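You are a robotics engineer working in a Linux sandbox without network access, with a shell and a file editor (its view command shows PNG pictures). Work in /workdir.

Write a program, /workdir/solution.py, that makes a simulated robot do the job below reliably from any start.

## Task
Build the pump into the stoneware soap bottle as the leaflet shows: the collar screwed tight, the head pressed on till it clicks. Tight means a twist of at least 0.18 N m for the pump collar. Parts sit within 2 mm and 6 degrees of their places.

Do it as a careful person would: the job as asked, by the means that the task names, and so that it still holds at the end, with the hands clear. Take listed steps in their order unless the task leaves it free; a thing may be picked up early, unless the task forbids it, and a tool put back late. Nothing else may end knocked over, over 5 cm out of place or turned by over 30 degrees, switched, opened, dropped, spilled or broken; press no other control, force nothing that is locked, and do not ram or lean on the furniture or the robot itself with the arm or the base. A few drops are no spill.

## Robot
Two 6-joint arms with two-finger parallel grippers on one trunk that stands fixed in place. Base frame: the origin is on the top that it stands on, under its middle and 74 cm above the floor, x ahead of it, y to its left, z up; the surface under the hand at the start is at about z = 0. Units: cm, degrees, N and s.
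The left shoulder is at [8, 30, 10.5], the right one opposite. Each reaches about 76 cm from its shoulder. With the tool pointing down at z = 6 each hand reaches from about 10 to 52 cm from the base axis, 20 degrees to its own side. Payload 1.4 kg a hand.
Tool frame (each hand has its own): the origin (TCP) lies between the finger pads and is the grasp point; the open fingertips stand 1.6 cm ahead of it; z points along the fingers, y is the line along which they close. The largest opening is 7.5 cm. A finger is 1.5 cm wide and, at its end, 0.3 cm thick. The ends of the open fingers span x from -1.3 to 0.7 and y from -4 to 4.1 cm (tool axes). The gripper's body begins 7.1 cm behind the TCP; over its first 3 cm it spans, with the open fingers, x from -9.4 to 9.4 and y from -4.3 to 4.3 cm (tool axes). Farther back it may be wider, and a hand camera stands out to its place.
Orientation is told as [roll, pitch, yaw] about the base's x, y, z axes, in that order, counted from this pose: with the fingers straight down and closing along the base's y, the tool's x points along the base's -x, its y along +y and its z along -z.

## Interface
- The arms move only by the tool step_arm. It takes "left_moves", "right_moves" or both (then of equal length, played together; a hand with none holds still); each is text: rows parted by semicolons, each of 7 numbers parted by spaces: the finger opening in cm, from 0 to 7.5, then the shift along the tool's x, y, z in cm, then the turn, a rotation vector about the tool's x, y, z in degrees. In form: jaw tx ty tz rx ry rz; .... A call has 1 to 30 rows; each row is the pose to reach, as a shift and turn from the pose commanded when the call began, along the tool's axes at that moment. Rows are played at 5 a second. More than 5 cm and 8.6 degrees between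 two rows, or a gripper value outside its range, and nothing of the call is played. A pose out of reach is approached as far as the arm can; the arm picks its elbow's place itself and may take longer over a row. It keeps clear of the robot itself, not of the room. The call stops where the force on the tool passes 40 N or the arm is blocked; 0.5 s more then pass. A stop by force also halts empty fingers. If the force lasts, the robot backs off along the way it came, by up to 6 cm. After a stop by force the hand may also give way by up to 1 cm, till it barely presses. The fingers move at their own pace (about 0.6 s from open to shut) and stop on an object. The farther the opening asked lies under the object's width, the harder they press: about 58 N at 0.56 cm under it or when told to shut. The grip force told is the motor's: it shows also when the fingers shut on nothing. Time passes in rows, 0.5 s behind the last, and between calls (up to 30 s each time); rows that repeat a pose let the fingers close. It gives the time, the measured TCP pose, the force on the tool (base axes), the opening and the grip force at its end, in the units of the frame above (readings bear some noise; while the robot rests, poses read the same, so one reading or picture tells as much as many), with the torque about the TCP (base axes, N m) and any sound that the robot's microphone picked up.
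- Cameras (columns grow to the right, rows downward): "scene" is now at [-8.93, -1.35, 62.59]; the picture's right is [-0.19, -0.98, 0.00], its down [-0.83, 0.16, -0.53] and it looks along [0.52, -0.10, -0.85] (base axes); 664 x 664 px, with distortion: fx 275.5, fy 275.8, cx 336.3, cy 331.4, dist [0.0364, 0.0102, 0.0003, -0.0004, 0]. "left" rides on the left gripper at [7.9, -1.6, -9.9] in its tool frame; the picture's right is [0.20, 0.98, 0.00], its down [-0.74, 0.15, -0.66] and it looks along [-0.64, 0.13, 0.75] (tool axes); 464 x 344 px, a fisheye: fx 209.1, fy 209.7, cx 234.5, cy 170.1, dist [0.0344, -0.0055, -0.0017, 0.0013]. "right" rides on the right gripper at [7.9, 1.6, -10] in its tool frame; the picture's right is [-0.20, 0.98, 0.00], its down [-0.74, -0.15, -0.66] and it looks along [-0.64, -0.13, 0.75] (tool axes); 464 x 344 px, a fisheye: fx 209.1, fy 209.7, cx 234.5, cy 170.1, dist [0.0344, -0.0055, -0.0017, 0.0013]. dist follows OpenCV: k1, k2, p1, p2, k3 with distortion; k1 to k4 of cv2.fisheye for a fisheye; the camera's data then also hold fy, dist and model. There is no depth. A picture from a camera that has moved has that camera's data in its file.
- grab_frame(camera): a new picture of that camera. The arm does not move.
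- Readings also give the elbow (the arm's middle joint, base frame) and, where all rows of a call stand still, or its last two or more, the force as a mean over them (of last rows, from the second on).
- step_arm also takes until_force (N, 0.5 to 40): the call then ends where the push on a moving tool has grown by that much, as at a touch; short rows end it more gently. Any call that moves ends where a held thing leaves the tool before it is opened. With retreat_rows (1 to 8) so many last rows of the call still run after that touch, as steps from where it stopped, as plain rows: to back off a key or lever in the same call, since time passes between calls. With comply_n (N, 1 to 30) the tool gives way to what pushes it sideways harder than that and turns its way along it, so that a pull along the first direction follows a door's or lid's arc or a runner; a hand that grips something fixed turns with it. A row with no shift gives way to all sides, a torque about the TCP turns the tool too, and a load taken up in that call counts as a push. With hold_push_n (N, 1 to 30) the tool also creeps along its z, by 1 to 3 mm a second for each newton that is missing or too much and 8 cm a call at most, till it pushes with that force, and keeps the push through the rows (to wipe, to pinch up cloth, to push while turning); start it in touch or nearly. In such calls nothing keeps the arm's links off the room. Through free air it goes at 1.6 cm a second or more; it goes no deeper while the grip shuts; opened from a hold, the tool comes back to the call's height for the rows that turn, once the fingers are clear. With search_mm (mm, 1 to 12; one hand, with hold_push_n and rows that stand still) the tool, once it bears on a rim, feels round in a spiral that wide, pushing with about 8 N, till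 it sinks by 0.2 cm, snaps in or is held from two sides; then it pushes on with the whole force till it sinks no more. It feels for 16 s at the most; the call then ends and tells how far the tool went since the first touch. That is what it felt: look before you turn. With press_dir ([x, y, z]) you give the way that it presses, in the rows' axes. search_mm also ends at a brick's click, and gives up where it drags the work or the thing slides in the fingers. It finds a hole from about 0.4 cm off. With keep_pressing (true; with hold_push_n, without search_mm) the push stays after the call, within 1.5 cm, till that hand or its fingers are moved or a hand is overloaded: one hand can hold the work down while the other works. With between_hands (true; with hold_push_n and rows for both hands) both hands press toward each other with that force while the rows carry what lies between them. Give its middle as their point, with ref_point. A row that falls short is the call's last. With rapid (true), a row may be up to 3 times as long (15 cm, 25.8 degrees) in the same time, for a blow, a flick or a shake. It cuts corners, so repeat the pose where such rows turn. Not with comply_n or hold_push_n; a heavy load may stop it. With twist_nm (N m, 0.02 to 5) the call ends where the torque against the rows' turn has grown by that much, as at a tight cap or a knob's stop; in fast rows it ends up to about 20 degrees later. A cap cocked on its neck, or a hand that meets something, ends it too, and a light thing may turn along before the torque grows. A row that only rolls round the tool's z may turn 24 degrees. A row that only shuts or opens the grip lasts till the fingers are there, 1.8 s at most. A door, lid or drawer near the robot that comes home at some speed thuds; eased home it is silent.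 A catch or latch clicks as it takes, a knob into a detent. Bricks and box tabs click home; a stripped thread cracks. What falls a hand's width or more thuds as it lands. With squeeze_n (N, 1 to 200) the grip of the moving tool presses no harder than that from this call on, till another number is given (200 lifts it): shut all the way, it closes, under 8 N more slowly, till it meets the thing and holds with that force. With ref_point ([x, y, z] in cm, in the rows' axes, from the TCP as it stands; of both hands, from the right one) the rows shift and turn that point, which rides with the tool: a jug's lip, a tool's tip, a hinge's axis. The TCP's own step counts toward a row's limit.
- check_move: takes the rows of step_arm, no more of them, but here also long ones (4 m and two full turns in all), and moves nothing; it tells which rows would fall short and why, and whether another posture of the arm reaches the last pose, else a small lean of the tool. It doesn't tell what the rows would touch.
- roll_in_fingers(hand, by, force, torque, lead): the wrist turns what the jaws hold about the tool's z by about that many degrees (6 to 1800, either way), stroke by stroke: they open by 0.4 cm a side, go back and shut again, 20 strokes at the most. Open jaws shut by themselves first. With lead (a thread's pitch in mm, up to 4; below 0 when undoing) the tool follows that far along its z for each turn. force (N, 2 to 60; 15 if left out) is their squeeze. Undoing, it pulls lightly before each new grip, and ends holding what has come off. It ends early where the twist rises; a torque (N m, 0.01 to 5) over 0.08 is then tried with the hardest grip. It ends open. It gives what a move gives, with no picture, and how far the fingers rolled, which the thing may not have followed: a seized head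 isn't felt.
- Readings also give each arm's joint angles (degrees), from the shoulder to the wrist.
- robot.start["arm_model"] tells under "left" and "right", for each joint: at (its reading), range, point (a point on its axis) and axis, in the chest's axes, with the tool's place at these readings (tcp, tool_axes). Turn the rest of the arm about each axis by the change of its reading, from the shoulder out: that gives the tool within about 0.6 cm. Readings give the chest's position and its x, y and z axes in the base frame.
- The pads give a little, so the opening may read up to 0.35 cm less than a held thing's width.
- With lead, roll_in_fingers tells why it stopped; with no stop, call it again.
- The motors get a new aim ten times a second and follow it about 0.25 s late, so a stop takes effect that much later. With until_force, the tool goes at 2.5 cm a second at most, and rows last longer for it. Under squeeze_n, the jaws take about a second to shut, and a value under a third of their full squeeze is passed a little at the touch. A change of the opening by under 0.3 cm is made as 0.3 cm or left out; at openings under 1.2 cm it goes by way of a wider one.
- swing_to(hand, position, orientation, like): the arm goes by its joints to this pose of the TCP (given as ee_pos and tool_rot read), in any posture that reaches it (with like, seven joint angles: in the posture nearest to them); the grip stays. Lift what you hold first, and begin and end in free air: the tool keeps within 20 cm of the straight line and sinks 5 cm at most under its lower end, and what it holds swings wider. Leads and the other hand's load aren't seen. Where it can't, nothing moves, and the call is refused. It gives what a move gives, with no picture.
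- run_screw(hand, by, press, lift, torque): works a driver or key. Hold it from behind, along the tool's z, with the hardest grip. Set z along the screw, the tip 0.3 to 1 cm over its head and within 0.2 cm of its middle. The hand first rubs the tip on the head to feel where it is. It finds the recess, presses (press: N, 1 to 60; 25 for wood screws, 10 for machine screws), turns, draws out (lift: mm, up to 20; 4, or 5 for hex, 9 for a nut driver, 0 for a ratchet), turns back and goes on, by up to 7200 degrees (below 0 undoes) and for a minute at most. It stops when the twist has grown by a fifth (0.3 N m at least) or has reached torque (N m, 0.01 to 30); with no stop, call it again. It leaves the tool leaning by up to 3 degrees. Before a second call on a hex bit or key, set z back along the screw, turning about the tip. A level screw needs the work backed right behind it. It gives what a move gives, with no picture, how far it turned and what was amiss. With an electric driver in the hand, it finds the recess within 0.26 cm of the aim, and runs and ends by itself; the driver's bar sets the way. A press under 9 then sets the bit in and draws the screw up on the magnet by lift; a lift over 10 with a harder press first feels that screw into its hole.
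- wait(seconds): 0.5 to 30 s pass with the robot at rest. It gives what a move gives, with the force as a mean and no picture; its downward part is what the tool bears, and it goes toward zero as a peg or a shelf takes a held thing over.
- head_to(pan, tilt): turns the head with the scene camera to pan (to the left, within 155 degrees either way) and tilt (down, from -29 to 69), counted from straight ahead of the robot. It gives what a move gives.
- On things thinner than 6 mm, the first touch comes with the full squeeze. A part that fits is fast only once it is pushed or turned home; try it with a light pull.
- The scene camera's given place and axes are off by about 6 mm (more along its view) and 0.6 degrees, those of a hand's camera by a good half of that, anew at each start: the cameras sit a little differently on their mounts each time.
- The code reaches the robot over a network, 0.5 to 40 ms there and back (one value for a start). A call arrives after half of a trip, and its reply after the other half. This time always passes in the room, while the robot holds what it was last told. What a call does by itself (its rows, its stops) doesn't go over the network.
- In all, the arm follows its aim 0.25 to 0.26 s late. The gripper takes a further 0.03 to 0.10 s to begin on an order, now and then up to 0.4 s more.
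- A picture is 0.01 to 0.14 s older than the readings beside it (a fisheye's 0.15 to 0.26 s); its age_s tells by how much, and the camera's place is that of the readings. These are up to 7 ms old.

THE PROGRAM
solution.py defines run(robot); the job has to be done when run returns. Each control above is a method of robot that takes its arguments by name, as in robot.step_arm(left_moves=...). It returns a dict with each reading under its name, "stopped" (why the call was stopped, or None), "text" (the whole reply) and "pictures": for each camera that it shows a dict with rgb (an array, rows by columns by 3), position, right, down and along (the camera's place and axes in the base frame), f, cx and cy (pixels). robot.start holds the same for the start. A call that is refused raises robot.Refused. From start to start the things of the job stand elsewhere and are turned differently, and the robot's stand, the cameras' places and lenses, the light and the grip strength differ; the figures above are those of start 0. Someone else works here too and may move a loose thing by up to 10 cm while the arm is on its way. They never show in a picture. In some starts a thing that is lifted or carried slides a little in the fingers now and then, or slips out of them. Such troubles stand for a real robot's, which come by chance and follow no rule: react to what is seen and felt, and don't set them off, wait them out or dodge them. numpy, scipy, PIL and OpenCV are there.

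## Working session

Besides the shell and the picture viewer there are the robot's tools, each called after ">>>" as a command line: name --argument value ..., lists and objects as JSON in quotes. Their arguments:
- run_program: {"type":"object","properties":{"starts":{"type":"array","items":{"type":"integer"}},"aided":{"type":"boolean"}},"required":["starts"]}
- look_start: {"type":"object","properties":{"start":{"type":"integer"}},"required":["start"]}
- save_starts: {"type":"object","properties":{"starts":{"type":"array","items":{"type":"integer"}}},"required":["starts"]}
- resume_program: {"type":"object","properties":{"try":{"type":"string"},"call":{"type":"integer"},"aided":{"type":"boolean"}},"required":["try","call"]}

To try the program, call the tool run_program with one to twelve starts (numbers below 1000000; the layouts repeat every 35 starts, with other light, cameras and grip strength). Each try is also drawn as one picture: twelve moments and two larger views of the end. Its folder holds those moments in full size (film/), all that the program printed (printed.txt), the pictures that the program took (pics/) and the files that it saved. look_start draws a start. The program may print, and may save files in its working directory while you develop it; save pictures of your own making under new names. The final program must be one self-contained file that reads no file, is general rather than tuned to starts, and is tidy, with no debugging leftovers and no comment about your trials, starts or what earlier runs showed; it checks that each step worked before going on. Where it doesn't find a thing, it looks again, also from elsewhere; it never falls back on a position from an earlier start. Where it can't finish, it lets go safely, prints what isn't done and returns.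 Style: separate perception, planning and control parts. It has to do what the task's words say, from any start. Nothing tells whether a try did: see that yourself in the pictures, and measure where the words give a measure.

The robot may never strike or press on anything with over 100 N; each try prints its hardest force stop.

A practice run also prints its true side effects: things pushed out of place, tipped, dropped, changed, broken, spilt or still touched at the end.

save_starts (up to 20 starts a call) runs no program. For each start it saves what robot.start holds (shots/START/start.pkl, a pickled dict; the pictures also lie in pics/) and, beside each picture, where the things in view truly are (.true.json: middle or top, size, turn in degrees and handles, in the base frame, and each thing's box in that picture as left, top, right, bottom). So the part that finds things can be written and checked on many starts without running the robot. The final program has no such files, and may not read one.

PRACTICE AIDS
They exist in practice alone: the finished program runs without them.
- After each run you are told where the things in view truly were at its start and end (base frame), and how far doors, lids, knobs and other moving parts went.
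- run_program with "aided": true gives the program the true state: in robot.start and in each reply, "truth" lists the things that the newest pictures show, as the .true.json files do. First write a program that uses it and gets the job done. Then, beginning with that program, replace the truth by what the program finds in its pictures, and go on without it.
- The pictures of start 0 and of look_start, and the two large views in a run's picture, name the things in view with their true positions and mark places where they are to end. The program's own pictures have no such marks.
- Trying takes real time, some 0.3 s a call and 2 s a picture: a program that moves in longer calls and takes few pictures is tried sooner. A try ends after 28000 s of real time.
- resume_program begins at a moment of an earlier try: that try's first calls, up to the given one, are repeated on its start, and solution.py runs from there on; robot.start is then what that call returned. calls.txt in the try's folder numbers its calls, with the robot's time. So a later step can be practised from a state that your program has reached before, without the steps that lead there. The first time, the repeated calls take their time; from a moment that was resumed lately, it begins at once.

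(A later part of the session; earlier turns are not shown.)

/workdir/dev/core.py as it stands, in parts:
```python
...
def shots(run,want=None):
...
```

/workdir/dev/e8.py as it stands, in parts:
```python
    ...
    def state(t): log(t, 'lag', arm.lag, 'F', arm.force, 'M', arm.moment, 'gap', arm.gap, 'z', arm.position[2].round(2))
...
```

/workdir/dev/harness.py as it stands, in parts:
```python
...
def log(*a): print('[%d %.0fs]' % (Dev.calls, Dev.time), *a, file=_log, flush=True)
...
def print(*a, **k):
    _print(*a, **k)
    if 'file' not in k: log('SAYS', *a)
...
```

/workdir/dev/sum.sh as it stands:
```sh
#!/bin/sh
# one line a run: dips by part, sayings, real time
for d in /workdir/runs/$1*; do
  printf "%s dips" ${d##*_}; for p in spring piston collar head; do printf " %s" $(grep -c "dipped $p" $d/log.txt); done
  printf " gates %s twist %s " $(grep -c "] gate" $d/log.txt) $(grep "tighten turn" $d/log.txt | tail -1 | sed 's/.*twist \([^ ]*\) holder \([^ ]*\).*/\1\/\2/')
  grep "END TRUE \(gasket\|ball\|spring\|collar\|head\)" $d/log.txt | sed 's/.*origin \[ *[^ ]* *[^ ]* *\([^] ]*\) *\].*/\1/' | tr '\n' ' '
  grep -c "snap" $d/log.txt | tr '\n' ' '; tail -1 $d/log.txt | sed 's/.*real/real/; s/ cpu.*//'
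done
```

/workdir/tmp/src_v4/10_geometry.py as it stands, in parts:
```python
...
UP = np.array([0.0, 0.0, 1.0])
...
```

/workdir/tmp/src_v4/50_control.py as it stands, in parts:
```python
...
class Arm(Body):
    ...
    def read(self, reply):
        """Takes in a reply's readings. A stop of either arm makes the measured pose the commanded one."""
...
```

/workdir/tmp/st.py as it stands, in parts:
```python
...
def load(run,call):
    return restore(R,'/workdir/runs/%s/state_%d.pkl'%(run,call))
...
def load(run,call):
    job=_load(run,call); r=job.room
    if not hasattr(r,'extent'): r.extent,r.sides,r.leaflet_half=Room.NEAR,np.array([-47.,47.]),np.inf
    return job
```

>>> run_program --starts '[2024,2025,2026,2027,2028,2029,2030,2032]' --aided true

```text
start 2024: the program ran to its end; ended at 1073 s after 713 calls; force stops 0; side effects: none; picture: runs/074_start2024/film.png
truly, at the start (base frame, cm): stoneware bottle middle [39.1, 3.8, 6.4], turned -115.0 degrees; neck gasket middle [27.4, 16.8, 2.3], turned -93.0 degrees; pump barrel middle [41.5, 17.7, 2.2], turned -73.0 degrees; pump spring middle [43.2, 12.4, 2.3], turned 132.0 degrees; pump piston middle [31.3, -0.3, 3.0], turned 87.0 degrees; pump collar middle [32.1, -7.4, 2.7], turned 178.0 degrees; pump head middle [20.7, 8.6, 2.3], turned -164.0 degrees; blue work board middle [32.4, 9.0, 2.4], turned -93.0 degrees; soap pump leaflet middle [63.3, -0.1, 13.3], turned -102.0 degrees; salts carton middle [54.5, 65.5, 1.0], turned -175.0 degrees
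truly, at the end (base frame, cm): stoneware bottle middle [39.0, 3.9, 6.4], turned -122.0 degrees; pump piston middle [39.1, 3.9, 13.4], turned 46.0 degrees; pump collar middle [39.0, 3.9, 11.9], turned 97.0 degrees; pump head middle [37.7, 4.6, 15.3], turned -117.0 degrees; blue work board middle [32.4, 9.0, 2.4], turned -93.0 degrees
the bottle has been moved
the bottle has been moved
the bottle has been moved
the bottle has been moved
the bottle has been moved
the bottle has been moved
The pump is built.

start 2025: the program ran to its end; ended at 2208 s after 1318 calls; force stops 0; side effects: none; picture: runs/074_start2025/film.png
truly, at the start (base frame, cm): stoneware bottle middle [38.3, -6.2, 6.4], turned -131.0 degrees; neck gasket middle [27.1, -0.2, 2.3], turned -89.0 degrees; pump barrel middle [21.4, 2.1, 2.4], turned -98.0 degrees; valve ball middle [26.8, -15.6, 2.9], turned -89.0 degrees; pump spring middle [30.2, 10.6, 2.3], turned -31.0 degrees; pump piston middle [31.6, -2.6, 3.0], turned 175.0 degrees; pump collar middle [45.8, -5.4, 2.7], turned -169.0 degrees; pump head middle [22.2, -16.6, 2.3], turned 11.0 degrees; blue work board middle [32.7, -7.5, 2.4], turned -89.0 degrees; salts carton middle [54.5, 55.5, 1.0], turned -175.0 degrees; soap pump leaflet middle [63.9, -6.9, 13.3], turned -92.0 degrees; lavender soap middle [54.0, 63.5, 1.1], turned 175.0 degrees; nail brush middle [66.0, 55.5, 1.1], turned 170.0 degrees; gift box leaflet middle [35.1, 70.0, 13.3], turned 90.0 degrees; upper deck middle [18.5, 65.0, 1.0], turned -90.0 degrees; balm tin middle [65.5, 63.5, 1.0], turned 90.0 degrees
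truly, at the end (base frame, cm): stoneware bottle middle [38.1, -5.7, 6.4], turned -141.0 degrees; pump piston middle [38.1, -5.7, 13.4], turned -167.0 degrees; pump collar middle [38.1, -5.7, 11.9], turned 104.0 degrees; pump head middle [36.8, -6.5, 15.4], turned -59.0 degrees; blue work board middle [32.7, -7.5, 2.4], turned -89.0 degrees; upper deck middle [18.5, 65.0, 1.0], turned -90.0 degrees; gift box leaflet middle [35.1, 70.0, 13.3], turned 90.0 degrees; salts carton middle [54.5, 55.5, 1.0], turned -175.0 degrees
the bottle has been moved
the right arm does not reach
the spring is not where it was seen
the fingers did not get hold of the spring
the spring is not where it was seen
no hand can get at the spring
the spring is not where it was seen
the spring is not where it was seen
the spring is not where it was seen
the fingers did not get hold of the spring
the fingers did not get hold of the spring
the spring is not where it was seen
the spring is not where it was seen
the spring is not where it was seen
the bottle has been moved
the bottle has been moved
the bottle has been moved
the bottle has been moved
The pump is built.

start 2026: the program ran to its end; ended at 1185 s after 861 calls; force stops 0; side effects: none; picture: runs/074_start2026/film.png
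truly, at the start (base frame, cm): stoneware bottle middle [40.4, -8.0, 6.4], turned -15.0 degrees; neck gasket middle [27.5, 4.5, 2.3], turned -90.0 degrees; pump barrel middle [26.3, 17.8, 1.5], turned -118.0 degrees; valve ball middle [27.0, -11.0, 2.9], turned -90.0 degrees; pump spring middle [42.5, 18.2, 1.1], turned 114.0 degrees; pump piston middle [33.6, -10.0, 3.0], turned 128.0 degrees; pump collar middle [20.4, -8.0, 2.7], turned 120.0 degrees; pump head middle [13.7, -18.8, 1.1], turned 31.0 degrees; blue work board middle [33.0, -3.0, 2.4], turned -90.0 degrees; salts carton middle [54.5, 55.5, 1.0], turned -175.0 degrees; soap pump leaflet middle [62.4, -1.2, 13.3], turned -89.0 degrees; lavender soap middle [54.0, 63.5, 1.1], turned 175.0 degrees; nail brush middle [66.0, 55.5, 1.1], turned 170.0 degrees; gift box leaflet middle [35.1, 70.0, 13.3], turned 90.0 degrees; upper deck middle [18.5, 65.0, 1.0], turned -90.0 degrees; boat funnel middle [9.5, 58.5, 2.2], turned -90.0 degrees
truly, at the end (base frame, cm): stoneware bottle middle [40.5, -7.9, 6.4], turned -17.0 degrees; pump piston middle [40.5, -7.9, 13.4], turned 82.0 degrees; pump collar middle [40.5, -7.9, 11.9], turned 86.0 degrees; pump head middle [41.3, -6.6, 15.3], turned 148.0 degrees; blue work board middle [33.0, -3.0, 2.4], turned -90.0 degrees; upper deck middle [18.5, 65.0, 1.0], turned -90.0 degrees; salts carton middle [54.5, 55.5, 1.0], turned -175.0 degrees; gift box leaflet middle [35.1, 70.0, 13.3], turned 90.0 degrees
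the bottle has been moved
the bottle has been moved
the bottle has been moved
the bottle has been moved
the bottle has been moved
the head does not sit in its place
the head does not sit in its place
the bottle has been moved
the bottle has been moved
The pump is built.

start 2027: the program ran to its end; ended at 1015 s after 687 calls; force stops 0; side effects: none; picture: runs/074_start2027/film.png
truly, at the start (base frame, cm): stoneware bottle middle [31.1, -7.8, 6.4], turned 15.0 degrees; neck gasket middle [22.9, -1.7, 2.3], turned -89.0 degrees; pump barrel middle [24.4, 10.2, 2.2], turned 59.0 degrees; valve ball middle [22.6, -17.2, 2.9], turned -89.0 degrees; pump spring middle [12.7, 2.1, 1.1], turned -113.0 degrees; pump piston middle [24.7, -7.8, 3.0], turned 104.0 degrees; pump collar middle [42.0, -7.2, 2.7], turned 151.0 degrees; pump head middle [30.1, -21.3, 2.3], turned -23.0 degrees; salts carton middle [49.5, 50.5, 1.0], turned -175.0 degrees; blue work board middle [28.5, -9.1, 2.4], turned -89.0 degrees; soap pump leaflet middle [59.9, -10.1, 13.3], turned -97.0 degrees; nail brush middle [61.0, 50.5, 1.1], turned 170.0 degrees; lavender soap middle [49.0, 58.5, 1.1], turned 175.0 degrees; gift box leaflet middle [30.1, 65.0, 13.3], turned 90.0 degrees; balm tin middle [60.5, 58.5, 1.0], turned 90.0 degrees; upper deck middle [13.5, 60.0, 1.0], turned -90.0 degrees
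truly, at the end (base frame, cm): stoneware bottle middle [31.5, -8.1, 6.4], turned 11.0 degrees; pump piston middle [31.5, -8.1, 13.4], turned 108.0 degrees; pump collar middle [31.5, -8.1, 11.9], turned -174.0 degrees; pump head middle [30.2, -7.3, 15.3], turned -119.0 degrees; blue work board middle [28.5, -9.1, 2.4], turned -89.0 degrees; salts carton middle [49.5, 50.5, 1.0], turned -175.0 degrees; gift box leaflet middle [30.1, 65.0, 13.3], turned 90.0 degrees; boat funnel middle [4.5, 53.5, 2.2], turned -90.0 degrees; upper deck middle [13.5, 60.0, 1.0], turned -90.0 degrees; lavender soap middle [49.0, 58.5, 1.1], turned 175.0 degrees; soap pump leaflet middle [59.9, -10.1, 13.3], turned -97.0 degrees; boat funnel middle [4.5, 59.0, 2.2], turned -90.0 degrees; nail brush middle [61.0, 50.5, 1.1], turned 170.0 degrees
the bottle has been moved
the bottle has been moved
the bottle has been moved
the collar has slipped out of the fingers
The pump is built.

start 2028: the program ran to its end; ended at 1189 s after 795 calls; force stops 0; side effects: none; picture: runs/074_start2028/film.png
truly, at the start (base frame, cm): stoneware bottle middle [35.4, 2.7, 6.4], turned -164.0 degrees; neck gasket middle [21.7, 9.5, 2.3], turned -92.0 degrees; pump barrel middle [25.5, 19.2, 2.3], turned 154.0 degrees; valve ball middle [20.8, -6.0, 2.9], turned -92.0 degrees; pump spring middle [15.6, 8.7, 2.3], turned 43.0 degrees; pump piston middle [31.8, 10.4, 3.0], turned -96.0 degrees; pump collar middle [37.8, -18.3, 2.7], turned -38.0 degrees; pump head middle [18.8, -22.9, 0.8], turned -14.0 degrees; blue work board middle [27.0, 1.9, 2.4], turned -92.0 degrees; soap pump leaflet middle [58.1, 1.4, 13.3], turned -91.0 degrees; salts carton middle [49.5, 60.5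, 1.0], turned -175.0 degrees; nail brush middle [61.0, 60.5, 1.1], turned 170.0 degrees; lavender soap middle [49.0, 68.5, 1.1], turned 175.0 degrees
truly, at the end (base frame, cm): stoneware bottle middle [35.4, 2.9, 6.4], turned -168.0 degrees; pump piston middle [35.4, 2.8, 13.4], turned -119.0 degrees; pump collar middle [35.4, 2.9, 11.9], turned -4.0 degrees; pump head middle [36.6, 3.9, 15.3], turned 130.0 degrees; blue work board middle [27.0, 1.9, 2.4], turned -92.0 degrees; salts carton middle [49.5, 60.5, 1.0], turned -175.0 degrees; soap pump leaflet middle [58.1, 1.4, 13.3], turned -91.0 degrees; upper deck middle [13.5, 70.0, 1.0], turned -90.0 degrees
the bottle has been moved
the bottle has been moved
the bottle has been moved
the bottle has been moved
the bottle has been moved
The pump is built.

start 2029: the program ran to its end; ended at 1156 s after 775 calls; force stops 0; side effects: none; picture: runs/074_start2029/film.png
truly, at the start (base frame, cm): stoneware bottle middle [36.3, 1.9, 6.4], turned 129.0 degrees; neck gasket middle [22.6, 13.5, 2.3], turned -89.0 degrees; pump barrel middle [16.6, 18.2, 2.2], turned -177.0 degrees; valve ball middle [22.5, -2.1, 2.9], turned -89.0 degrees; pump spring middle [17.1, -3.5, 2.3], turned 148.0 degrees; pump piston middle [24.0, 9.1, 3.0], turned -134.0 degrees; pump collar middle [13.0, 2.7, 2.1], turned 35.0 degrees; pump head middle [39.5, -12.3, 2.3], turned 25.0 degrees; soap pump leaflet middle [59.2, 13.3, 13.3], turned -82.0 degrees; blue work board middle [28.3, 6.1, 2.4], turned -89.0 degrees; salts carton middle [49.5, 65.5, 1.0], turned -175.0 degrees; nail brush middle [61.0, 65.5, 1.1], turned 170.0 degrees
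truly, at the end (base frame, cm): stoneware bottle middle [36.3, 1.8, 6.4], turned 124.0 degrees; pump piston middle [36.3, 1.8, 13.4], turned -75.0 degrees; pump collar middle [36.3, 1.8, 11.9], turned 97.0 degrees; pump head middle [34.8, 1.4, 15.3], turned -76.0 degrees; blue work board middle [28.3, 6.1, 2.4], turned -89.0 degrees; soap pump leaflet middle [59.2, 13.3, 13.3], turned -82.0 degrees
the gasket has not come up with the fingers
the gasket is not where it was seen
the bottle has been moved
the bottle has been moved
the bottle has been moved
The pump is built.

start 2030: the program ran to its end; ended at 1034 s after 676 calls; force stops 0; side effects: none; picture: runs/074_start2030/film.png
truly, at the start (base frame, cm): stoneware bottle middle [41.1, 6.3, 6.4], turned -39.0 degrees; neck gasket middle [28.7, 9.8, 2.3], turned -96.0 degrees; pump barrel middle [43.9, 17.5, 2.2], turned 100.0 degrees; valve ball middle [26.6, -5.6, 2.9], turned -96.0 degrees; pump spring middle [45.7, 13.3, 2.3], turned 62.0 degrees; pump piston middle [26.1, -1.3, 3.0], turned -115.0 degrees; pump collar middle [36.7, -20.5, 2.1], turned -13.0 degrees; pump head middle [42.5, -10.1, 2.3], turned 113.0 degrees; blue work board middle [33.4, 1.8, 2.4], turned -96.0 degrees; soap pump leaflet middle [65.0, -5.0, 13.3], turned -95.0 degrees; salts carton middle [54.5, 60.5, 1.0], turned -175.0 degrees; nail brush middle [66.0, 60.5, 1.1], turned 170.0 degrees; lavender soap middle [54.0, 68.5, 1.1], turned 175.0 degrees
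truly, at the end (base frame, cm): stoneware bottle middle [41.7, 6.9, 6.4], turned -53.0 degrees; pump piston middle [41.7, 6.9, 13.4], turned 147.0 degrees; pump collar middle [41.7, 6.9, 11.9], turned -151.0 degrees; pump head middle [43.1, 6.3, 15.3], turned 67.0 degrees; blue work board middle [33.4, 1.8, 2.4], turned -96.0 degrees; upper deck middle [18.5, 70.0, 1.0], turned -90.0 degrees
the bottle has been moved
the bottle has been moved
the bottle has been moved
the collar is not where it was seen
the bottle has been moved
The pump is built.

start 2032: the program ran to its end; ended at 1210 s after 804 calls; force stops 0; side effects: none; picture: runs/074_start2032/film.png
truly, at the start (base frame, cm): stoneware bottle middle [35.9, 0.1, 6.4], turned -110.0 degrees; neck gasket middle [27.5, 4.5, 2.3], turned -90.0 degrees; pump barrel middle [43.4, 17.4, 1.5], turned 101.0 degrees; pump spring middle [24.8, 8.7, 2.3], turned -130.0 degrees; pump piston middle [35.0, -13.7, 3.0], turned 125.0 degrees; pump collar middle [49.7, 5.7, 1.9], turned 85.0 degrees; pump head middle [27.3, -25.9, 1.1], turned 75.0 degrees; blue work board middle [33.0, -3.0, 2.4], turned -90.0 degrees; salts carton middle [54.5, 55.5, 1.0], turned -175.0 degrees; soap pump leaflet middle [63.6, -2.9, 13.3], turned -86.0 degrees; lavender soap middle [54.0, 63.5, 1.1], turned 175.0 degrees; nail brush middle [66.0, 55.5, 1.1], turned 170.0 degrees; gift box leaflet middle [35.1, 70.0, 13.3], turned 90.0 degrees; upper deck middle [18.5, 65.0, 1.0], turned -90.0 degrees; boat funnel middle [9.5, 58.5, 2.2], turned -90.0 degrees; balm tin middle [65.5, 63.5, 1.0], turned 90.0 degrees
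truly, at the end (base frame, cm): stoneware bottle middle [36.0, 0.3, 6.4], turned -112.0 degrees; pump piston middle [36.0, 0.3, 13.4], turned 134.0 degrees; pump collar middle [36.0, 0.3, 11.9], turned -94.0 degrees; pump head middle [37.3, 1.1, 15.3], turned 121.0 degrees; blue work board middle [33.0, -3.0, 2.4], turned -90.0 degrees; upper deck middle [18.5, 65.0, 1.0], turned -90.0 degrees; gift box leaflet middle [35.1, 70.0, 13.3], turned 90.0 degrees; salts carton middle [54.5, 55.5, 1.0], turned -175.0 degrees
the bottle has been moved
the bottle has been moved
the bottle has been moved
the bottle has been moved
the bottle has been moved
The pump is built.
```

```bash
cd /workdir; sh dev/sum.sh 074 | cut -c1-200; python3 - <<'E'
import glob,re,collections
C=collections.Counter()
for f in sorted(glob.glob('/workdir/runs/074*/log.txt')):
    L=open(f).read().split('\n'); state=None; seq=[]
    for l in L:
        if 'JOGGED' in l: state=[l.split('JOGGED')[1].split()[0]]
        elif 'bottle check' in l:
            w=l.split('bottle check ')[1].split()
            if state is not None: state.append(w[0][0]+('+' if w[2]=='True' else '-'))
            else: C['nat',w[0]=='scene',w[2]]+=1
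        elif 'ASCENT' in l:
            if state is not None: state.append('UP'+l.split()[-1])
            else: C['natural ascent']+=1; seq.append('(nat UP%s @%s)'%(l.split()[-1],l.split()[0]))
        elif 'SAYS' in l and state is not None:
            seq.append(' '.join(state)+('' if 'has been moved' in l else ' !!'+l[-30:])); state=None
        elif ('before grip' in l or '] gate' in l) and state is not None:
            seq.append(' '.join(state)+' MISSED'); state=None
    print(f.split('/')[-2][-4:],' | '.join(seq))
print(C)
E
```

```text
start2024 dips 1 1 1 1 gates 22 twist 0.505/-0.455 10.46 7.6 8.3 9.23 13. 1 real 1800 s
start2025 dips 1 1 1 1 gates 25 twist 0.447/-0.380 10.46 7.6 8.3 9.23 13.1 1 real 2867 s
start2026 dips 1 1 1 1 gates 26 twist 0.478/-0.378 10.46 7.6 8.3 9.23 13. 1 real 1943 s
start2027 dips 1 1 1 1 gates 24 twist 0.430/-0.391 10.46 7.6 8.3 9.23 13. 1 real 1726 s
start2028 dips 1 1 1 1 gates 32 twist 0.473/-0.433 10.46 7.6 8.3 9.23 13. 1 real 2044 s
start2029 dips 1 1 2 1 gates 27 twist 0.431/-0.390 10.46 7.6 8.3 9.23 13. 1 real 1976 s
start2030 dips 1 1 1 1 gates 22 twist 0.437/-0.413 10.46 7.6 8.3 9.23 13. 1 real 1725 s
start2032 dips 1 1 1 1 gates 25 twist 0.434/-0.364 10.46 7.6 8.3 9.23 13. 1 real 1952 s
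2024 hover s- l- r- s- l- r- UP11 s- l+ | hover s- r+ | taken s- r+ | hover s+ | hover s- l- r+
2025 taken s- r- l+ | taken s- r+ | hover s- l+ | taken s- r- l+ | (nat UP4 @[993) | hover s+
2026 (nat UP10 @[53) | hover MISSED | taken s- r- l- UP9 s+ | (nat UP0 @[147) | (nat UP6 @[368) | hover s- r+ | hover s- r- l+ | taken s- r+ | hover s+ | hover s+ | hover s+
2027 hover s+ | hover s+ | taken s+
2028 hover s+ | taken s+ | hover s- l- r+ | taken s+ | hover s+
2029 hover s- r+ | hover s- r- l+ | taken s+
2030 hover s+ | hover s- l+ | hover s- l+ | taken s+
2032 hover s- r- l- s- r- l- UP10 s+ | hover s- l- r- s- l- r- UP9 s+ | hover s+ | hover s- r+ | hover s- l+
Counter({('nat', True, 'True'): 709, ('nat', True, 'False'): 148, ('nat', False, 'True'): 142, ('nat', False, 'False'): 42, 'natural ascent': 4})
```

```bash
cd /workdir && grep -n "CHECKPOINT" runs/074_start2025/log.txt | head; awk '/CHECKPOINT spring/,/CHECKPOINT piston/' runs/074_start2025/log.txt | grep -v "bottle check\|found bottle\|fill\|rival\|measured" | cut -c1-190 | head -70
```

```text
22:[36 56s] CHECKPOINT gasket 36
49:[74 109s] CHECKPOINT barrel 74
145:[246 342s] CHECKPOINT ball 246
169:[291 407s] CHECKPOINT spring 291
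598:[857 1473s] CHECKPOINT piston 857
656:[934 1582s] CHECKPOINT collar 934
720:[1038 1725s] CHECKPOINT screw 1038
745:[1153 1965s] CHECKPOINT tighten 1153
787:[1244 2098s] CHECKPOINT head 1244
[291 407s] CHECKPOINT spring 291
[296 420s] SAYS the spring is not where it was seen
[301 426s] newcomer spring [18.99  2.75  0.4 ] 0.19
[304 432s] found spring NONE
[304 432s] newcomer spring [27.    1.23  1.6 ] 0.05
[307 436s] found spring NONE
[307 436s] newcomer spring [18.55  6.34  0.4 ] 0.02
[307 436s] newcomer spring [18.83 -0.86  0.4 ] 0.01
[307 436s] found spring NONE
[323 470s] found spring fit 0.60 at [44.66 -2.33  1.87] t84 err [ 13.14 -13.83  -0.32]
[329 482s] WAY spring cost 4.4 left 0 lean 83 open 2.75 cpu 79
[338 501s] before grip spring pad off [-0.01  0.04  0.03] gap 2.72 q [-31.  44. -22.  57.  -7. -95.] lag [-0.11  0.23  0.75 -0.65  0.08  0.14]
[340 505s] SAYS the fingers did not get hold of the spring
[346 516s] newcomer spring [18.99  2.55  0.4 ] 0.2
[349 521s] found spring NONE
[349 521s] newcomer spring [27.    1.23  1.6 ] 0.05
[352 524s] found spring NONE
[352 524s] newcomer spring [32.3  10.69  1.6 ] 0.03
[355 529s] found spring fit 0.49 at [31.4  12.04  3.27] t144 err [0.04 0.98 0.08]
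[361 539s] WAY spring cost 0.3 right 0 lean 23 open 2.75 cpu 86
[371 556s] SAYS the spring is not where it was seen
[378 568s] newcomer spring [18.99  2.55  0.4 ] 0.19
[381 573s] found spring NONE
[381 573s] newcomer spring [27.    1.23  1.6 ] 0.05
[384 578s] found spring NONE
[384 578s] newcomer spring [18.55  6.14  0.4 ] 0.03
[387 584s] found spring NONE
[387 584s] newcomer spring [18.83 -1.06  0.4 ] 0.01
[387 584s] found spring NONE
[398 604s] found spring NONE
[410 630s] found spring fit 0.59 at [39.06  8.03  1.57] t36 err [ 8.39 -2.46  0.15]
[419 648s] SAYS no hand can get at the spring
[424 668s] newcomer spring [18.99  2.75  0.4 ] 0.19
[427 673s] found spring NONE
[427 673s] newcomer spring [27.    1.23  1.6 ] 0.05
[430 676s] found spring NONE
[430 676s] newcomer spring [18.55  6.34  0.4 ] 0.02
[430 676s] newcomer spring [18.83 -0.86  0.4 ] 0.01
[430 676s] found spring NONE
[443 704s] found spring NONE
[455 733s] found spring fit 0.41 at [ 17.29 -41.09   0.8 ] t93 err [-14.88 -50.81  -1.56]
[458 738s] SAYS the spring is not where it was seen
[463 744s] newcomer spring [18.99  2.55  0.4 ] 0.19
[466 749s] found spring NONE
[466 749s] newcomer spring [27.    1.23  1.6 ] 0.04
[469 756s] found spring NONE
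[469 756s] newcomer spring [18.55  6.14  0.4 ] 0.03
[473 760s] found spring NONE
[473 760s] newcomer spring [32.3  10.69  1.6 ] 0.01
[473 760s] found spring fit 0.59 at [ 42.65 -10.49   1.87] t88 err [ 11.59 -21.98  -0.38]
[485 784s] SAYS the spring is not where it was seen
[490 792s] newcomer spring [18.99  2.75  0.4 ] 0.19
[493 797s] found spring NONE
[493 797s] newcomer spring [27.    1.23  1.6 ] 0.05
[496 801s] found spring NONE
[496 801s] newcomer spring [18.75  6.34  0.4 ] 0.02
[496 801s] newcomer spring [18.83 -0.86  0.4 ] 0.01
[496 801s] found spring NONE
[508 821s] found spring NONE
[520 850s] found spring fit 0.46 at [31.45 10.66  1.25] t8 err [-0.02  0.21  0.04]
[526 860s] SAYS the spring is not where it was seen
[532 871s] newcomer spring [18.99  2.55  0.4 ] 0.19
[535 876s] found spring NONE
[535 876s] newcomer spring [27.    1.23  1.6 ] 0.05
[538 879s] found spring NONE
[538 879s] newcomer spring [18.55  6.14  0.4 ] 0.03
[541 884s] found spring NONE
[541 884s] newcomer spring [18.83 -1.06  0.4 ] 0.01
[541 884s] found spring fit 0.54 at [37.06  2.75  1.54] t34 err [ 5.15 -7.48  0.15]
[547 895s] WAY spring cost 7.6 right 0 lean 75 open 2.25 cpu 164
```

```bash
cd /workdir && grep -n "found spring\|SAYS" runs/074_start2025/log.txt | head -8 | cut -c1-170; sed -n 169,180p runs/074_start2025/log.txt | cut -c1-200; python3 - <<'E'
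import pickle
S=pickle.load(open('/workdir/runs/074_start2025/shots.pkl','rb'))
print([(i,s['call'],s['camera']) for i,s in enumerate(S) if 291<=s['call']<=297 or 352<s['call']<372 or 520<=s['call']<=526])
E
sed -n 363,470p src/36_finder.py
```

```text
8:[13 13s] found spring fit 0.41 at [31.2  11.52  1.52] t33 err [-0.71  1.03  0.14]
21:[36 56s] found spring fit 0.65 at [ 16.69 -45.94   0.7 ] t84 err [-15.72 -56.29  -1.5 ]
72:[98 152s] SAYS the bottle has been moved
100:[147 209s] SAYS the right arm does not reach
172:[296 420s] SAYS the spring is not where it was seen
176:[304 432s] found spring NONE
179:[307 436s] found spring NONE
182:[307 436s] found spring NONE
[291 407s] CHECKPOINT spring 291
[292 407s] bottle check scene 0.88 True 0.0
[294 413s] bottle check scene 0.82 True 0.0
[296 420s] SAYS the spring is not where it was seen
[299 423s] bottle check scene 0.72 True 0.0
[301 426s] newcomer spring [18.99  2.75  0.4 ] 0.19
[302 426s] bottle check scene 0.81 True 0.0
[304 432s] found spring NONE
[304 432s] newcomer spring [27.    1.23  1.6 ] 0.05
[305 432s] bottle check scene 0.77 True 0.0
[307 436s] found spring NONE
[307 436s] newcomer spring [18.55  6.34  0.4 ] 0.02
[(140, 291, 'right'), (141, 292, 'scene'), (142, 294, 'scene'), (143, 296, 'right'), (175, 353, 'scene'), (176, 355, 'left'), (177, 356, 'scene'), (178, 358, 'left'), (179, 359, 'scene'), (180, 361, 'left'), (181, 362, 'scene'), (182, 365, 'scene'), (183, 367, 'scene'), (184, 368, 'right'), (185, 369, 'right'), (186, 371, 'right'), (276, 521, 'scene'), (277, 523, 'left'), (278, 524, 'scene'), (279, 526, 'left')]
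        return apply(thing.pose, self.skins[thing.kind]).astype(np.float32)

    def fill(self, thing, pictures):
        """How much of a thing's silhouette has its colour, and how much of it was seen at all."""
        points = self._skin(thing)
        windows = [Window(self.backdrop(picture), thing.kind, points.mean(0)) for picture in pictures]
        evidence = np.concatenate([window.evidence[window.silhouettes(points[None])[0] > 0] for window in windows])
        return np.maximum(evidence, 0).sum() / (np.abs(evidence).sum() + 1), np.abs(evidence).mean()

    @staticmethod
    def _glitters(ball, picture):
        """Whether the ball's place has the speckled grey of mirroring steel."""
        tones = tone(picture.sample(picture.project(facing_grid(picture, ball.position, [1, 0.1, 0], 6))))
        speckle = np.abs(tones[..., 2] - cv2.GaussianBlur(tones[..., 2], (0, 0), 2.5))
        return np.median(speckle) > 0.04 and np.percentile(tones[..., 0], 15) > -0.22

    def is_there(self, thing, picture):
        fill, seen = self.fill(thing, [picture])
        note("fill", thing.kind.name, fill, seen)
        if fill > 0.4 or seen < 0.25 and not (is_doubtful(thing) and thing.points > 40):
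            return True
        return self._glitters(thing, picture) if thing.kind is BALL else thing.support > 0.6

    def _hover(self, kind, at):
        """How far a thing would be over the board or the table."""
        shell = apply(at, kind.shell)
        return (shell[:, 2] - self.room.floor(shell)).min()

    def is_perched(self, thing):
        return self._hover(thing.kind, thing.pose) > 0.6

    def _ground(self, thing):
        """Has a thing rest on what is under it, squarely if it nearly does; sets its covariance for a fit."""
        kind, middle = thing.kind, apply(thing.pose, thing.kind.middle)
        lying = kind in (SPRING, COLLAR) and abs(thing.axis[2]) < 0.7
        axis = thing.axis * ([1, 1, 0] if lying else UP)
        square = turned(thing.pose, rot_between(thing.axis, axis), middle)
        square = shifted(square, -UP * self._hover(kind, square))
        foot = apply(square, kind.shell)
        foot = foot[foot[:, 2] < foot[:, 2].min() + 0.05]
        if (angle_between(thing.axis, axis) < (25 if kind in (SPRING, PISTON) else 7)
                and np.mean(foot[:, 2] - self.room.floor(foot) < 0.06) > 0.6):
            thing.pose, doubt = square, spread([0.15, 0.15, 0.03], [0.7, 0.7, 5])
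        else:
            thing.pose = shifted(thing.pose, -UP * self._hover(kind, thing.pose))
            doubt = spread([0.15, 0.15, 0.08], min(6, 14 / kind.radius))
        lever = np.hstack([np.eye(6, 3), twists_about(np.eye(3), middle[None], thing.position)])
        thing.cov = lever @ doubt @ lever.T

    def _outlined(self, thing, at, pictures):
        """A copy of a thing, fitted to its edges from this pose; and from some beside it, if it lies at a slant."""
        trials, middle = [], apply(at, thing.kind.middle)
        for way in (0 * UP, *CIRCLE[::6]):
            trial = Thing(thing.kind, turned(at, rot(8 * way), middle))
            views = [copy.copy(picture) for picture in pictures]
            for reaches in ((5, 3, 2), (3, 2))[:2 * (thing.kind is not BALL)]:
                self._ground(trial)
                fit([trial], views, reaches, self.room.obstacles([thing]))
            trials.append(trial)
            if not is_outlined(thing.kind) or abs(trial.axis[2]) > 0.999 or trial.support > 0.7:
                break
        return max(trials, key=lambda trial: trial.support)

    def confirm(self, thing, pictures):
        """Finds out from close pictures how exactly a thing lies. Tells whether that is beyond
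        doubt; None if the thing is not there."""
        if self.is_perched(thing):
            thing.cov = spread([0.15, 0.15, 0.04], 1.5)
            return thing.carrier is not None or self.refine(thing, pictures[-1]) or None
        if thing.kind is GASKET and self._hangs_at_peg(thing, pictures):
            return len(pictures) > 1
        matches = self.matches(thing.kind, self._skin(thing).mean(0), pictures)
        if matches[0].fit < 0.3 or matches[0].score <= 0:
            return None
        tried = []
        for match, repeated in zip(matches, repeats(thing.kind, np.array([match.pose[:3, :3] for match in matches]))):
            if repeated or match.score < 0.8 * matches[0].score:
                continue
            trial = self._outlined(thing, match.pose, pictures)
            tried.append((3 * match.score / matches[0].score + trial.support, trial))
            note("rival", thing.kind.name, match, trial)
        tried.sort(key=lambda pair: -pair[0])
        thing.pose = tried[0][1].pose
        self._ground(thing)
        standing = abs(thing.axis[2]) > 0.999
        if thing.kind is not BALL:
            self.eyes.measure([thing], pictures, (3, 2, 2))
        if thing.kind is GASKET and thing.points > 60 and thing.support < (0.5 if len(pictures) > 1 else 0.3):
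            return None  # shadows have its colour, but not its edges
        clear = len(tried) == 1 or tried[0][0] > tried[1][0] + 0.2 / len(pictures)
        doubtful = thing.kind is BALL or thing.kind in (COLLAR, HEAD) and thing.support < 0.5
        return clear and len(pictures) > int(not standing) + int(doubtful)

    def refine(self, thing, picture):
        """A last look at a thing whose pose is known well; tells whether it is still there."""
        if thing.kind is not BALL:
            thing.cov = thing.cov + spread(0.04, 0.3)
            self.eyes.measure([thing], [picture], (4, 3, 2))
        return self.is_there(thing, picture)

    def is_inside(self, kind, picture):
        """Whether a picture from above shows the ball or the spring in the barrel. The empty throat
        is black; the ball shows grey inside a black ring, which the spring then covers."""
        bottle = self.room.things["bottle"].pose

        def brightness(middle, radius, share=50):
            pixels = picture.project(apply(bottle, middle + radius * CIRCLE))
            return np.percentile(picture.sample(pixels).mean(-1), share)
```

```bash
cd /workdir && ls && wc -l src/*.py && cat dev/final.sh && ls runs | tail -5
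```

```text
__pycache__
dev
pics
runs
shots
solution.py
src
start0
tmp
   188 src/10_geometry.py
   196 src/20_shapes.py
   254 src/30_vision.py
    97 src/31_kinds.py
   107 src/32_calibration.py
   258 src/34_eyes.py
   552 src/36_finder.py
   211 src/40_planning.py
    39 src/42_survey.py
   312 src/44_grasps.py
   289 src/50_control.py
   637 src/60_work.py
   245 src/70_job.py
  3385 total
#!/bin/sh
cd /workdir && cat src/*.py | python3 -c "
import sys,re
s=sys.stdin.read()
s=s.replace('def note(*words):\n    pass\n\n\n','')
s=re.sub(r'(?m)^ *note\(.*\)\n','',s)
assert 'note' not in s
open('solution.py','w').write(s)" && python3 -m py_compile solution.py
074_start2027
074_start2028
074_start2029
074_start2030
074_start2032
```

```bash
cd /workdir && cat src/70_job.py
```

```text
# ======================================================================================
# THE JOB: the leaflet's steps in their order, each checked and tried again if it failed
# ======================================================================================


class Job:
    ATTEMPTS = 15
    HEAD_TURNS = [(0, 58), (15, 50), (-15, 50), (0, 66)]

    def __init__(self, robot):
        self.link = Link(robot)
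        self.arms, self.eyes = self.link.arms, Eyes(self.link)
        self.room = self.finder = self.worker = None
        self.overview = None  # a picture of the table before any part was taken
        self.to_do = [step.name for step in STEPS]
        self.released = {}  # the parts that have been let go over the bottle, each with its arm

    def _scene_pictures(self):
        """The first picture of the scene camera, then new ones with the head turned."""
        yield self.link.robot.start["pictures"]["scene"]
        for pan, tilt in self.HEAD_TURNS:
            self.link.call("head_to", pan=pan, tilt=tilt)
            yield self.link.call("grab_frame", camera="scene")["pictures"]["scene"]

    def get_bearings(self):
        """Finds the board, the leaflet and the bottle."""
        for data in self._scene_pictures():
            picture = Picture(data)
            picture.screens = [arm.standing for arm in self.arms.values()]
            board = self.eyes.find_board(picture)
            if board:
                self.room = self.eyes.room = Room(board)
                self.finder, picture = Finder(self.eyes), self.eyes.develop("scene", data)
                self.finder.find_leaflet(picture)
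                if self.finder.find_bottle(picture):
                    self.worker = Screwer(self.link, self.eyes, self.finder)
                    return
        raise Trouble("the board with the bottle is not to be seen")

    def _insist(self, move, *arguments):
        """Tries a move again if the bottle was moved meanwhile; tells whether it was made."""
        for _ in range(2):
            try:
                move(*arguments)
                return True
            except Slipped:
                raise
            except Trouble as trouble:
                print(trouble)
        return False

    def park(self):
        for arm in self.arms.values():
            self._insist(self.worker.park, arm)

    def survey(self, arm, strip=INNER_STRIP):
        """Pictures of a strip on a hand's side of the table from several directions."""
        pictures = [self.eyes.look(arm.hand) for q in survey_postures(self.worker.planner, arm.hand, strip, 3)
                    if self._insist(self.worker.travel, arm, q)]
        self._insist(self.worker.park, arm)
        return pictures

    def take_stock(self, pictures):
        """Finds the parts in these pictures. The gasket and the ball are first taken to be on their pegs."""
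        things = self.room.things
        for name in self.to_do:
            things.pop(name, None)
        for kind in PEG_SEATS:
            self.room.expect_on_peg(kind)
        for kind in LOOKS:
            if kind.name not in things:
                self.finder.find(kind, pictures)

    def prepare(self):
        """Learns how the arms differ from their readings, and where the parts are."""
        for hand, arm in self.arms.items():
            self.eyes.learn_fingers(self.eyes.develop(hand, self.link.robot.start["pictures"][hand]))
            arm.recount()
        self.park()
        for hand, arm in self.arms.items():
            self.eyes.learn_fingers(self.eyes.look(hand))
            arm.fingers(1.4)
            self.eyes.learn_fingers(self.eyes.look(hand))
        self.take_stock([self.eyes.look("scene")])
        pictures = [picture for arm in self.arms.values() for picture in self.survey(arm)]
        self.overview = self.eyes.look("scene")
        self.take_stock([self.overview, *pictures])

    def search_peg(self):
        """Looks at the gasket's peg from two sides; tells whether the gasket is there."""
        ring, pictures = self.room.peg_seat(GASKET) + 1.5 * CIRCLE, []
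        for _ in range(2):
            pictures += filter(None, [self.worker.close_up(ring + UP / 2, GASKET.radius, earlier=pictures)])
        at = self.finder.gasket_at_peg(pictures)
        if at is not None:
            self.room.things["gasket"] = Thing(GASKET, at)
        return at is not None

    def search_newcomers(self, kind, scene, pictures):
        """Looks closely wherever the scene picture shows something new, and adds those pictures to the others.
        Tells whether the part was found."""
        for place in self.finder.newcomers(kind, scene, self.overview):
            pictures += filter(None, [self.worker.close_up(place + kind.radius * CIRCLE / 2, 2 * kind.radius)])
            if self.finder.find(kind, pictures, 0.35 if kind in (BALL, SPRING) else 0.5, place):
                return True
        return False

    def search_outskirts(self, kind, scene, pictures):
        """Looks for a part that has rolled far, under the parked arms or past the leaflet; tells whether it has."""
        outer = [picture for arm in self.arms.values() for picture in self.survey(arm, OUTER_STRIP)]
        self.finder.widen([scene, *outer])
        return self.finder.find(kind, pictures + outer, 0.42) or self.search_newcomers(kind, scene, pictures + outer)

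    def search(self, step, pictures):
        """Looks for a part wherever something has turned up, then round the board with the scene camera
        and with each hand's, then further out, and last in the bottle or on its peg."""
        self.park()
        kind, scene = step.kind, self.eyes.look("scene")
        pictures = [scene, *pictures]
        if self.search_newcomers(kind, scene, pictures) or kind is GASKET and self.search_peg():
            return
        for arm, least in zip((None, *self.arms.values()), (0.52, 0.48, 0.33)):
            pictures += self.survey(arm) if arm else []
            if self.finder.find(kind, pictures, least):
                return
        if self.search_outskirts(kind, scene, pictures):
            return
        self.finder.letdowns.clear()
        if step.name in self.released:
            self.room.things[step.name], arm = self.released[step.name]
            self.check(step, arm)
        elif step.kind in PEG_SEATS:
            self.room.expect_on_peg(step.kind)
        else:
            raise Lost(f"the {step.name} is not to be found")

    def holding(self):
        return next((arm for arm in self.arms.values() if arm.held), None)

    def check(self, step, arm):
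        """Makes sure that a part which was let go over the bottle sits in its place."""
        part, bottle = self.room.things[step.name], self.room.things["bottle"]
        self.released[step.name] = part, arm
        part.ride(bottle)
        seat = pose(UP * step.seat, rot_between(part.seat[:3, 2], UP) @ part.seat[:3, :3])
        part.home, part.seat, part.play = seat, seat, spread([0.05, 0.05, 0.04], [0.3, 0.3, 0])
        self.room.built.append(step.name)
        try:
            if step.kind in (BALL, SPRING):
                self.worker.look_inside(arm, step)
            else:
                self.worker.look_at_seat(arm, step)
        except Trouble:
            self.room.built.remove(step.name)
            raise

    def free_hands(self):
        for arm in sorted(self.arms.values(), key=lambda arm: arm is self.room.steadied):
            arm.relax()
            if arm.held and self.worker.on_stem(arm.held):
                arm.release()
            if arm.held is None and arm.jaw < 0.5:
                arm.fingers(arm.gap + 1.2, 200, 4)
            self.worker.withdraw(arm)
        self.room.steadied = None

    def recover(self, step, trouble):
        """Gets the hands clear after a trouble, and forgets what has turned out wrong."""
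        self.free_hands()
        part, letdowns = self.room.things.get(step.name), self.finder.letdowns
        if isinstance(trouble, BottleLost):
            self.park()
            self.finder.bottle_has_moved(["scene"])
        elif part is None or self.holding() or step.name in self.room.built:
            return
        elif isinstance(trouble, Slipped):
            if self.worker.off_centre(part, step) < 1.2:
                self.check(step, trouble.arm)
            else:
                del self.room.things[step.name]
        elif isinstance(trouble, (Lost, Missed)):
            letdowns.append(apply(part.pose, part.kind.middle))
            if isinstance(trouble, Lost) or len(letdowns) > 1:
                del self.room.things[step.name]

    def put_down(self):
        """Gets the hands clear and puts down what is held."""
        try:
            self.free_hands()
            if self.holding():
                self._insist(self.worker.set_down, self.holding())
        except Slipped as trouble:
            print(trouble)

    def go_back(self):
        """Makes ready to take the step before anew."""
        self.to_do.insert(0, self.room.built.pop())
        del self.room.things[self.to_do[0]]
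        self.put_down()
        if self.holding():
            raise Trouble("the hand can't be freed")

    def build(self, step):
        trouble, disproofs = None, []
        self.finder.letdowns, self.link.crowdings = [], 0
        for _ in range(self.ATTEMPTS):
            try:
                if trouble:
                    self.recover(step, trouble)
                if step.name not in self.room.things:
                    self.search(step, disproofs)
                if step.name not in self.room.built:
                    self.check(step, self.worker.put_in(step, self.holding()))
                if step.kind is COLLAR:
                    self.worker.screw(step)
                self.to_do.remove(step.name)
                return
            except Undone as error:
                print(error)
                return self.go_back()
            except (Trouble, LookupError, ValueError) as error:  # a fit or a plan may also come to nothing
                print(error)
                trouble = error
                disproofs = disproofs[-2:] + error.pictures if isinstance(error, Lost) else []
        raise Trouble(f"the {step.name} could not be fitted")

    def run(self):
        try:
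            self.get_bearings()
            self.prepare()
            for _ in range(2 * len(STEPS)):
                if self.to_do:
                    self.build(STEPS[-len(self.to_do)])
        except Exception as trouble:  # whatever has gone wrong, the hands are still to be cleared
            print(trouble)
        if self.worker:
            self.put_down()
            self.park()
        print("Not done: " + ", ".join(self.to_do) if self.to_do else "The pump is built.")


def run(robot):
    Job(robot).run()
```

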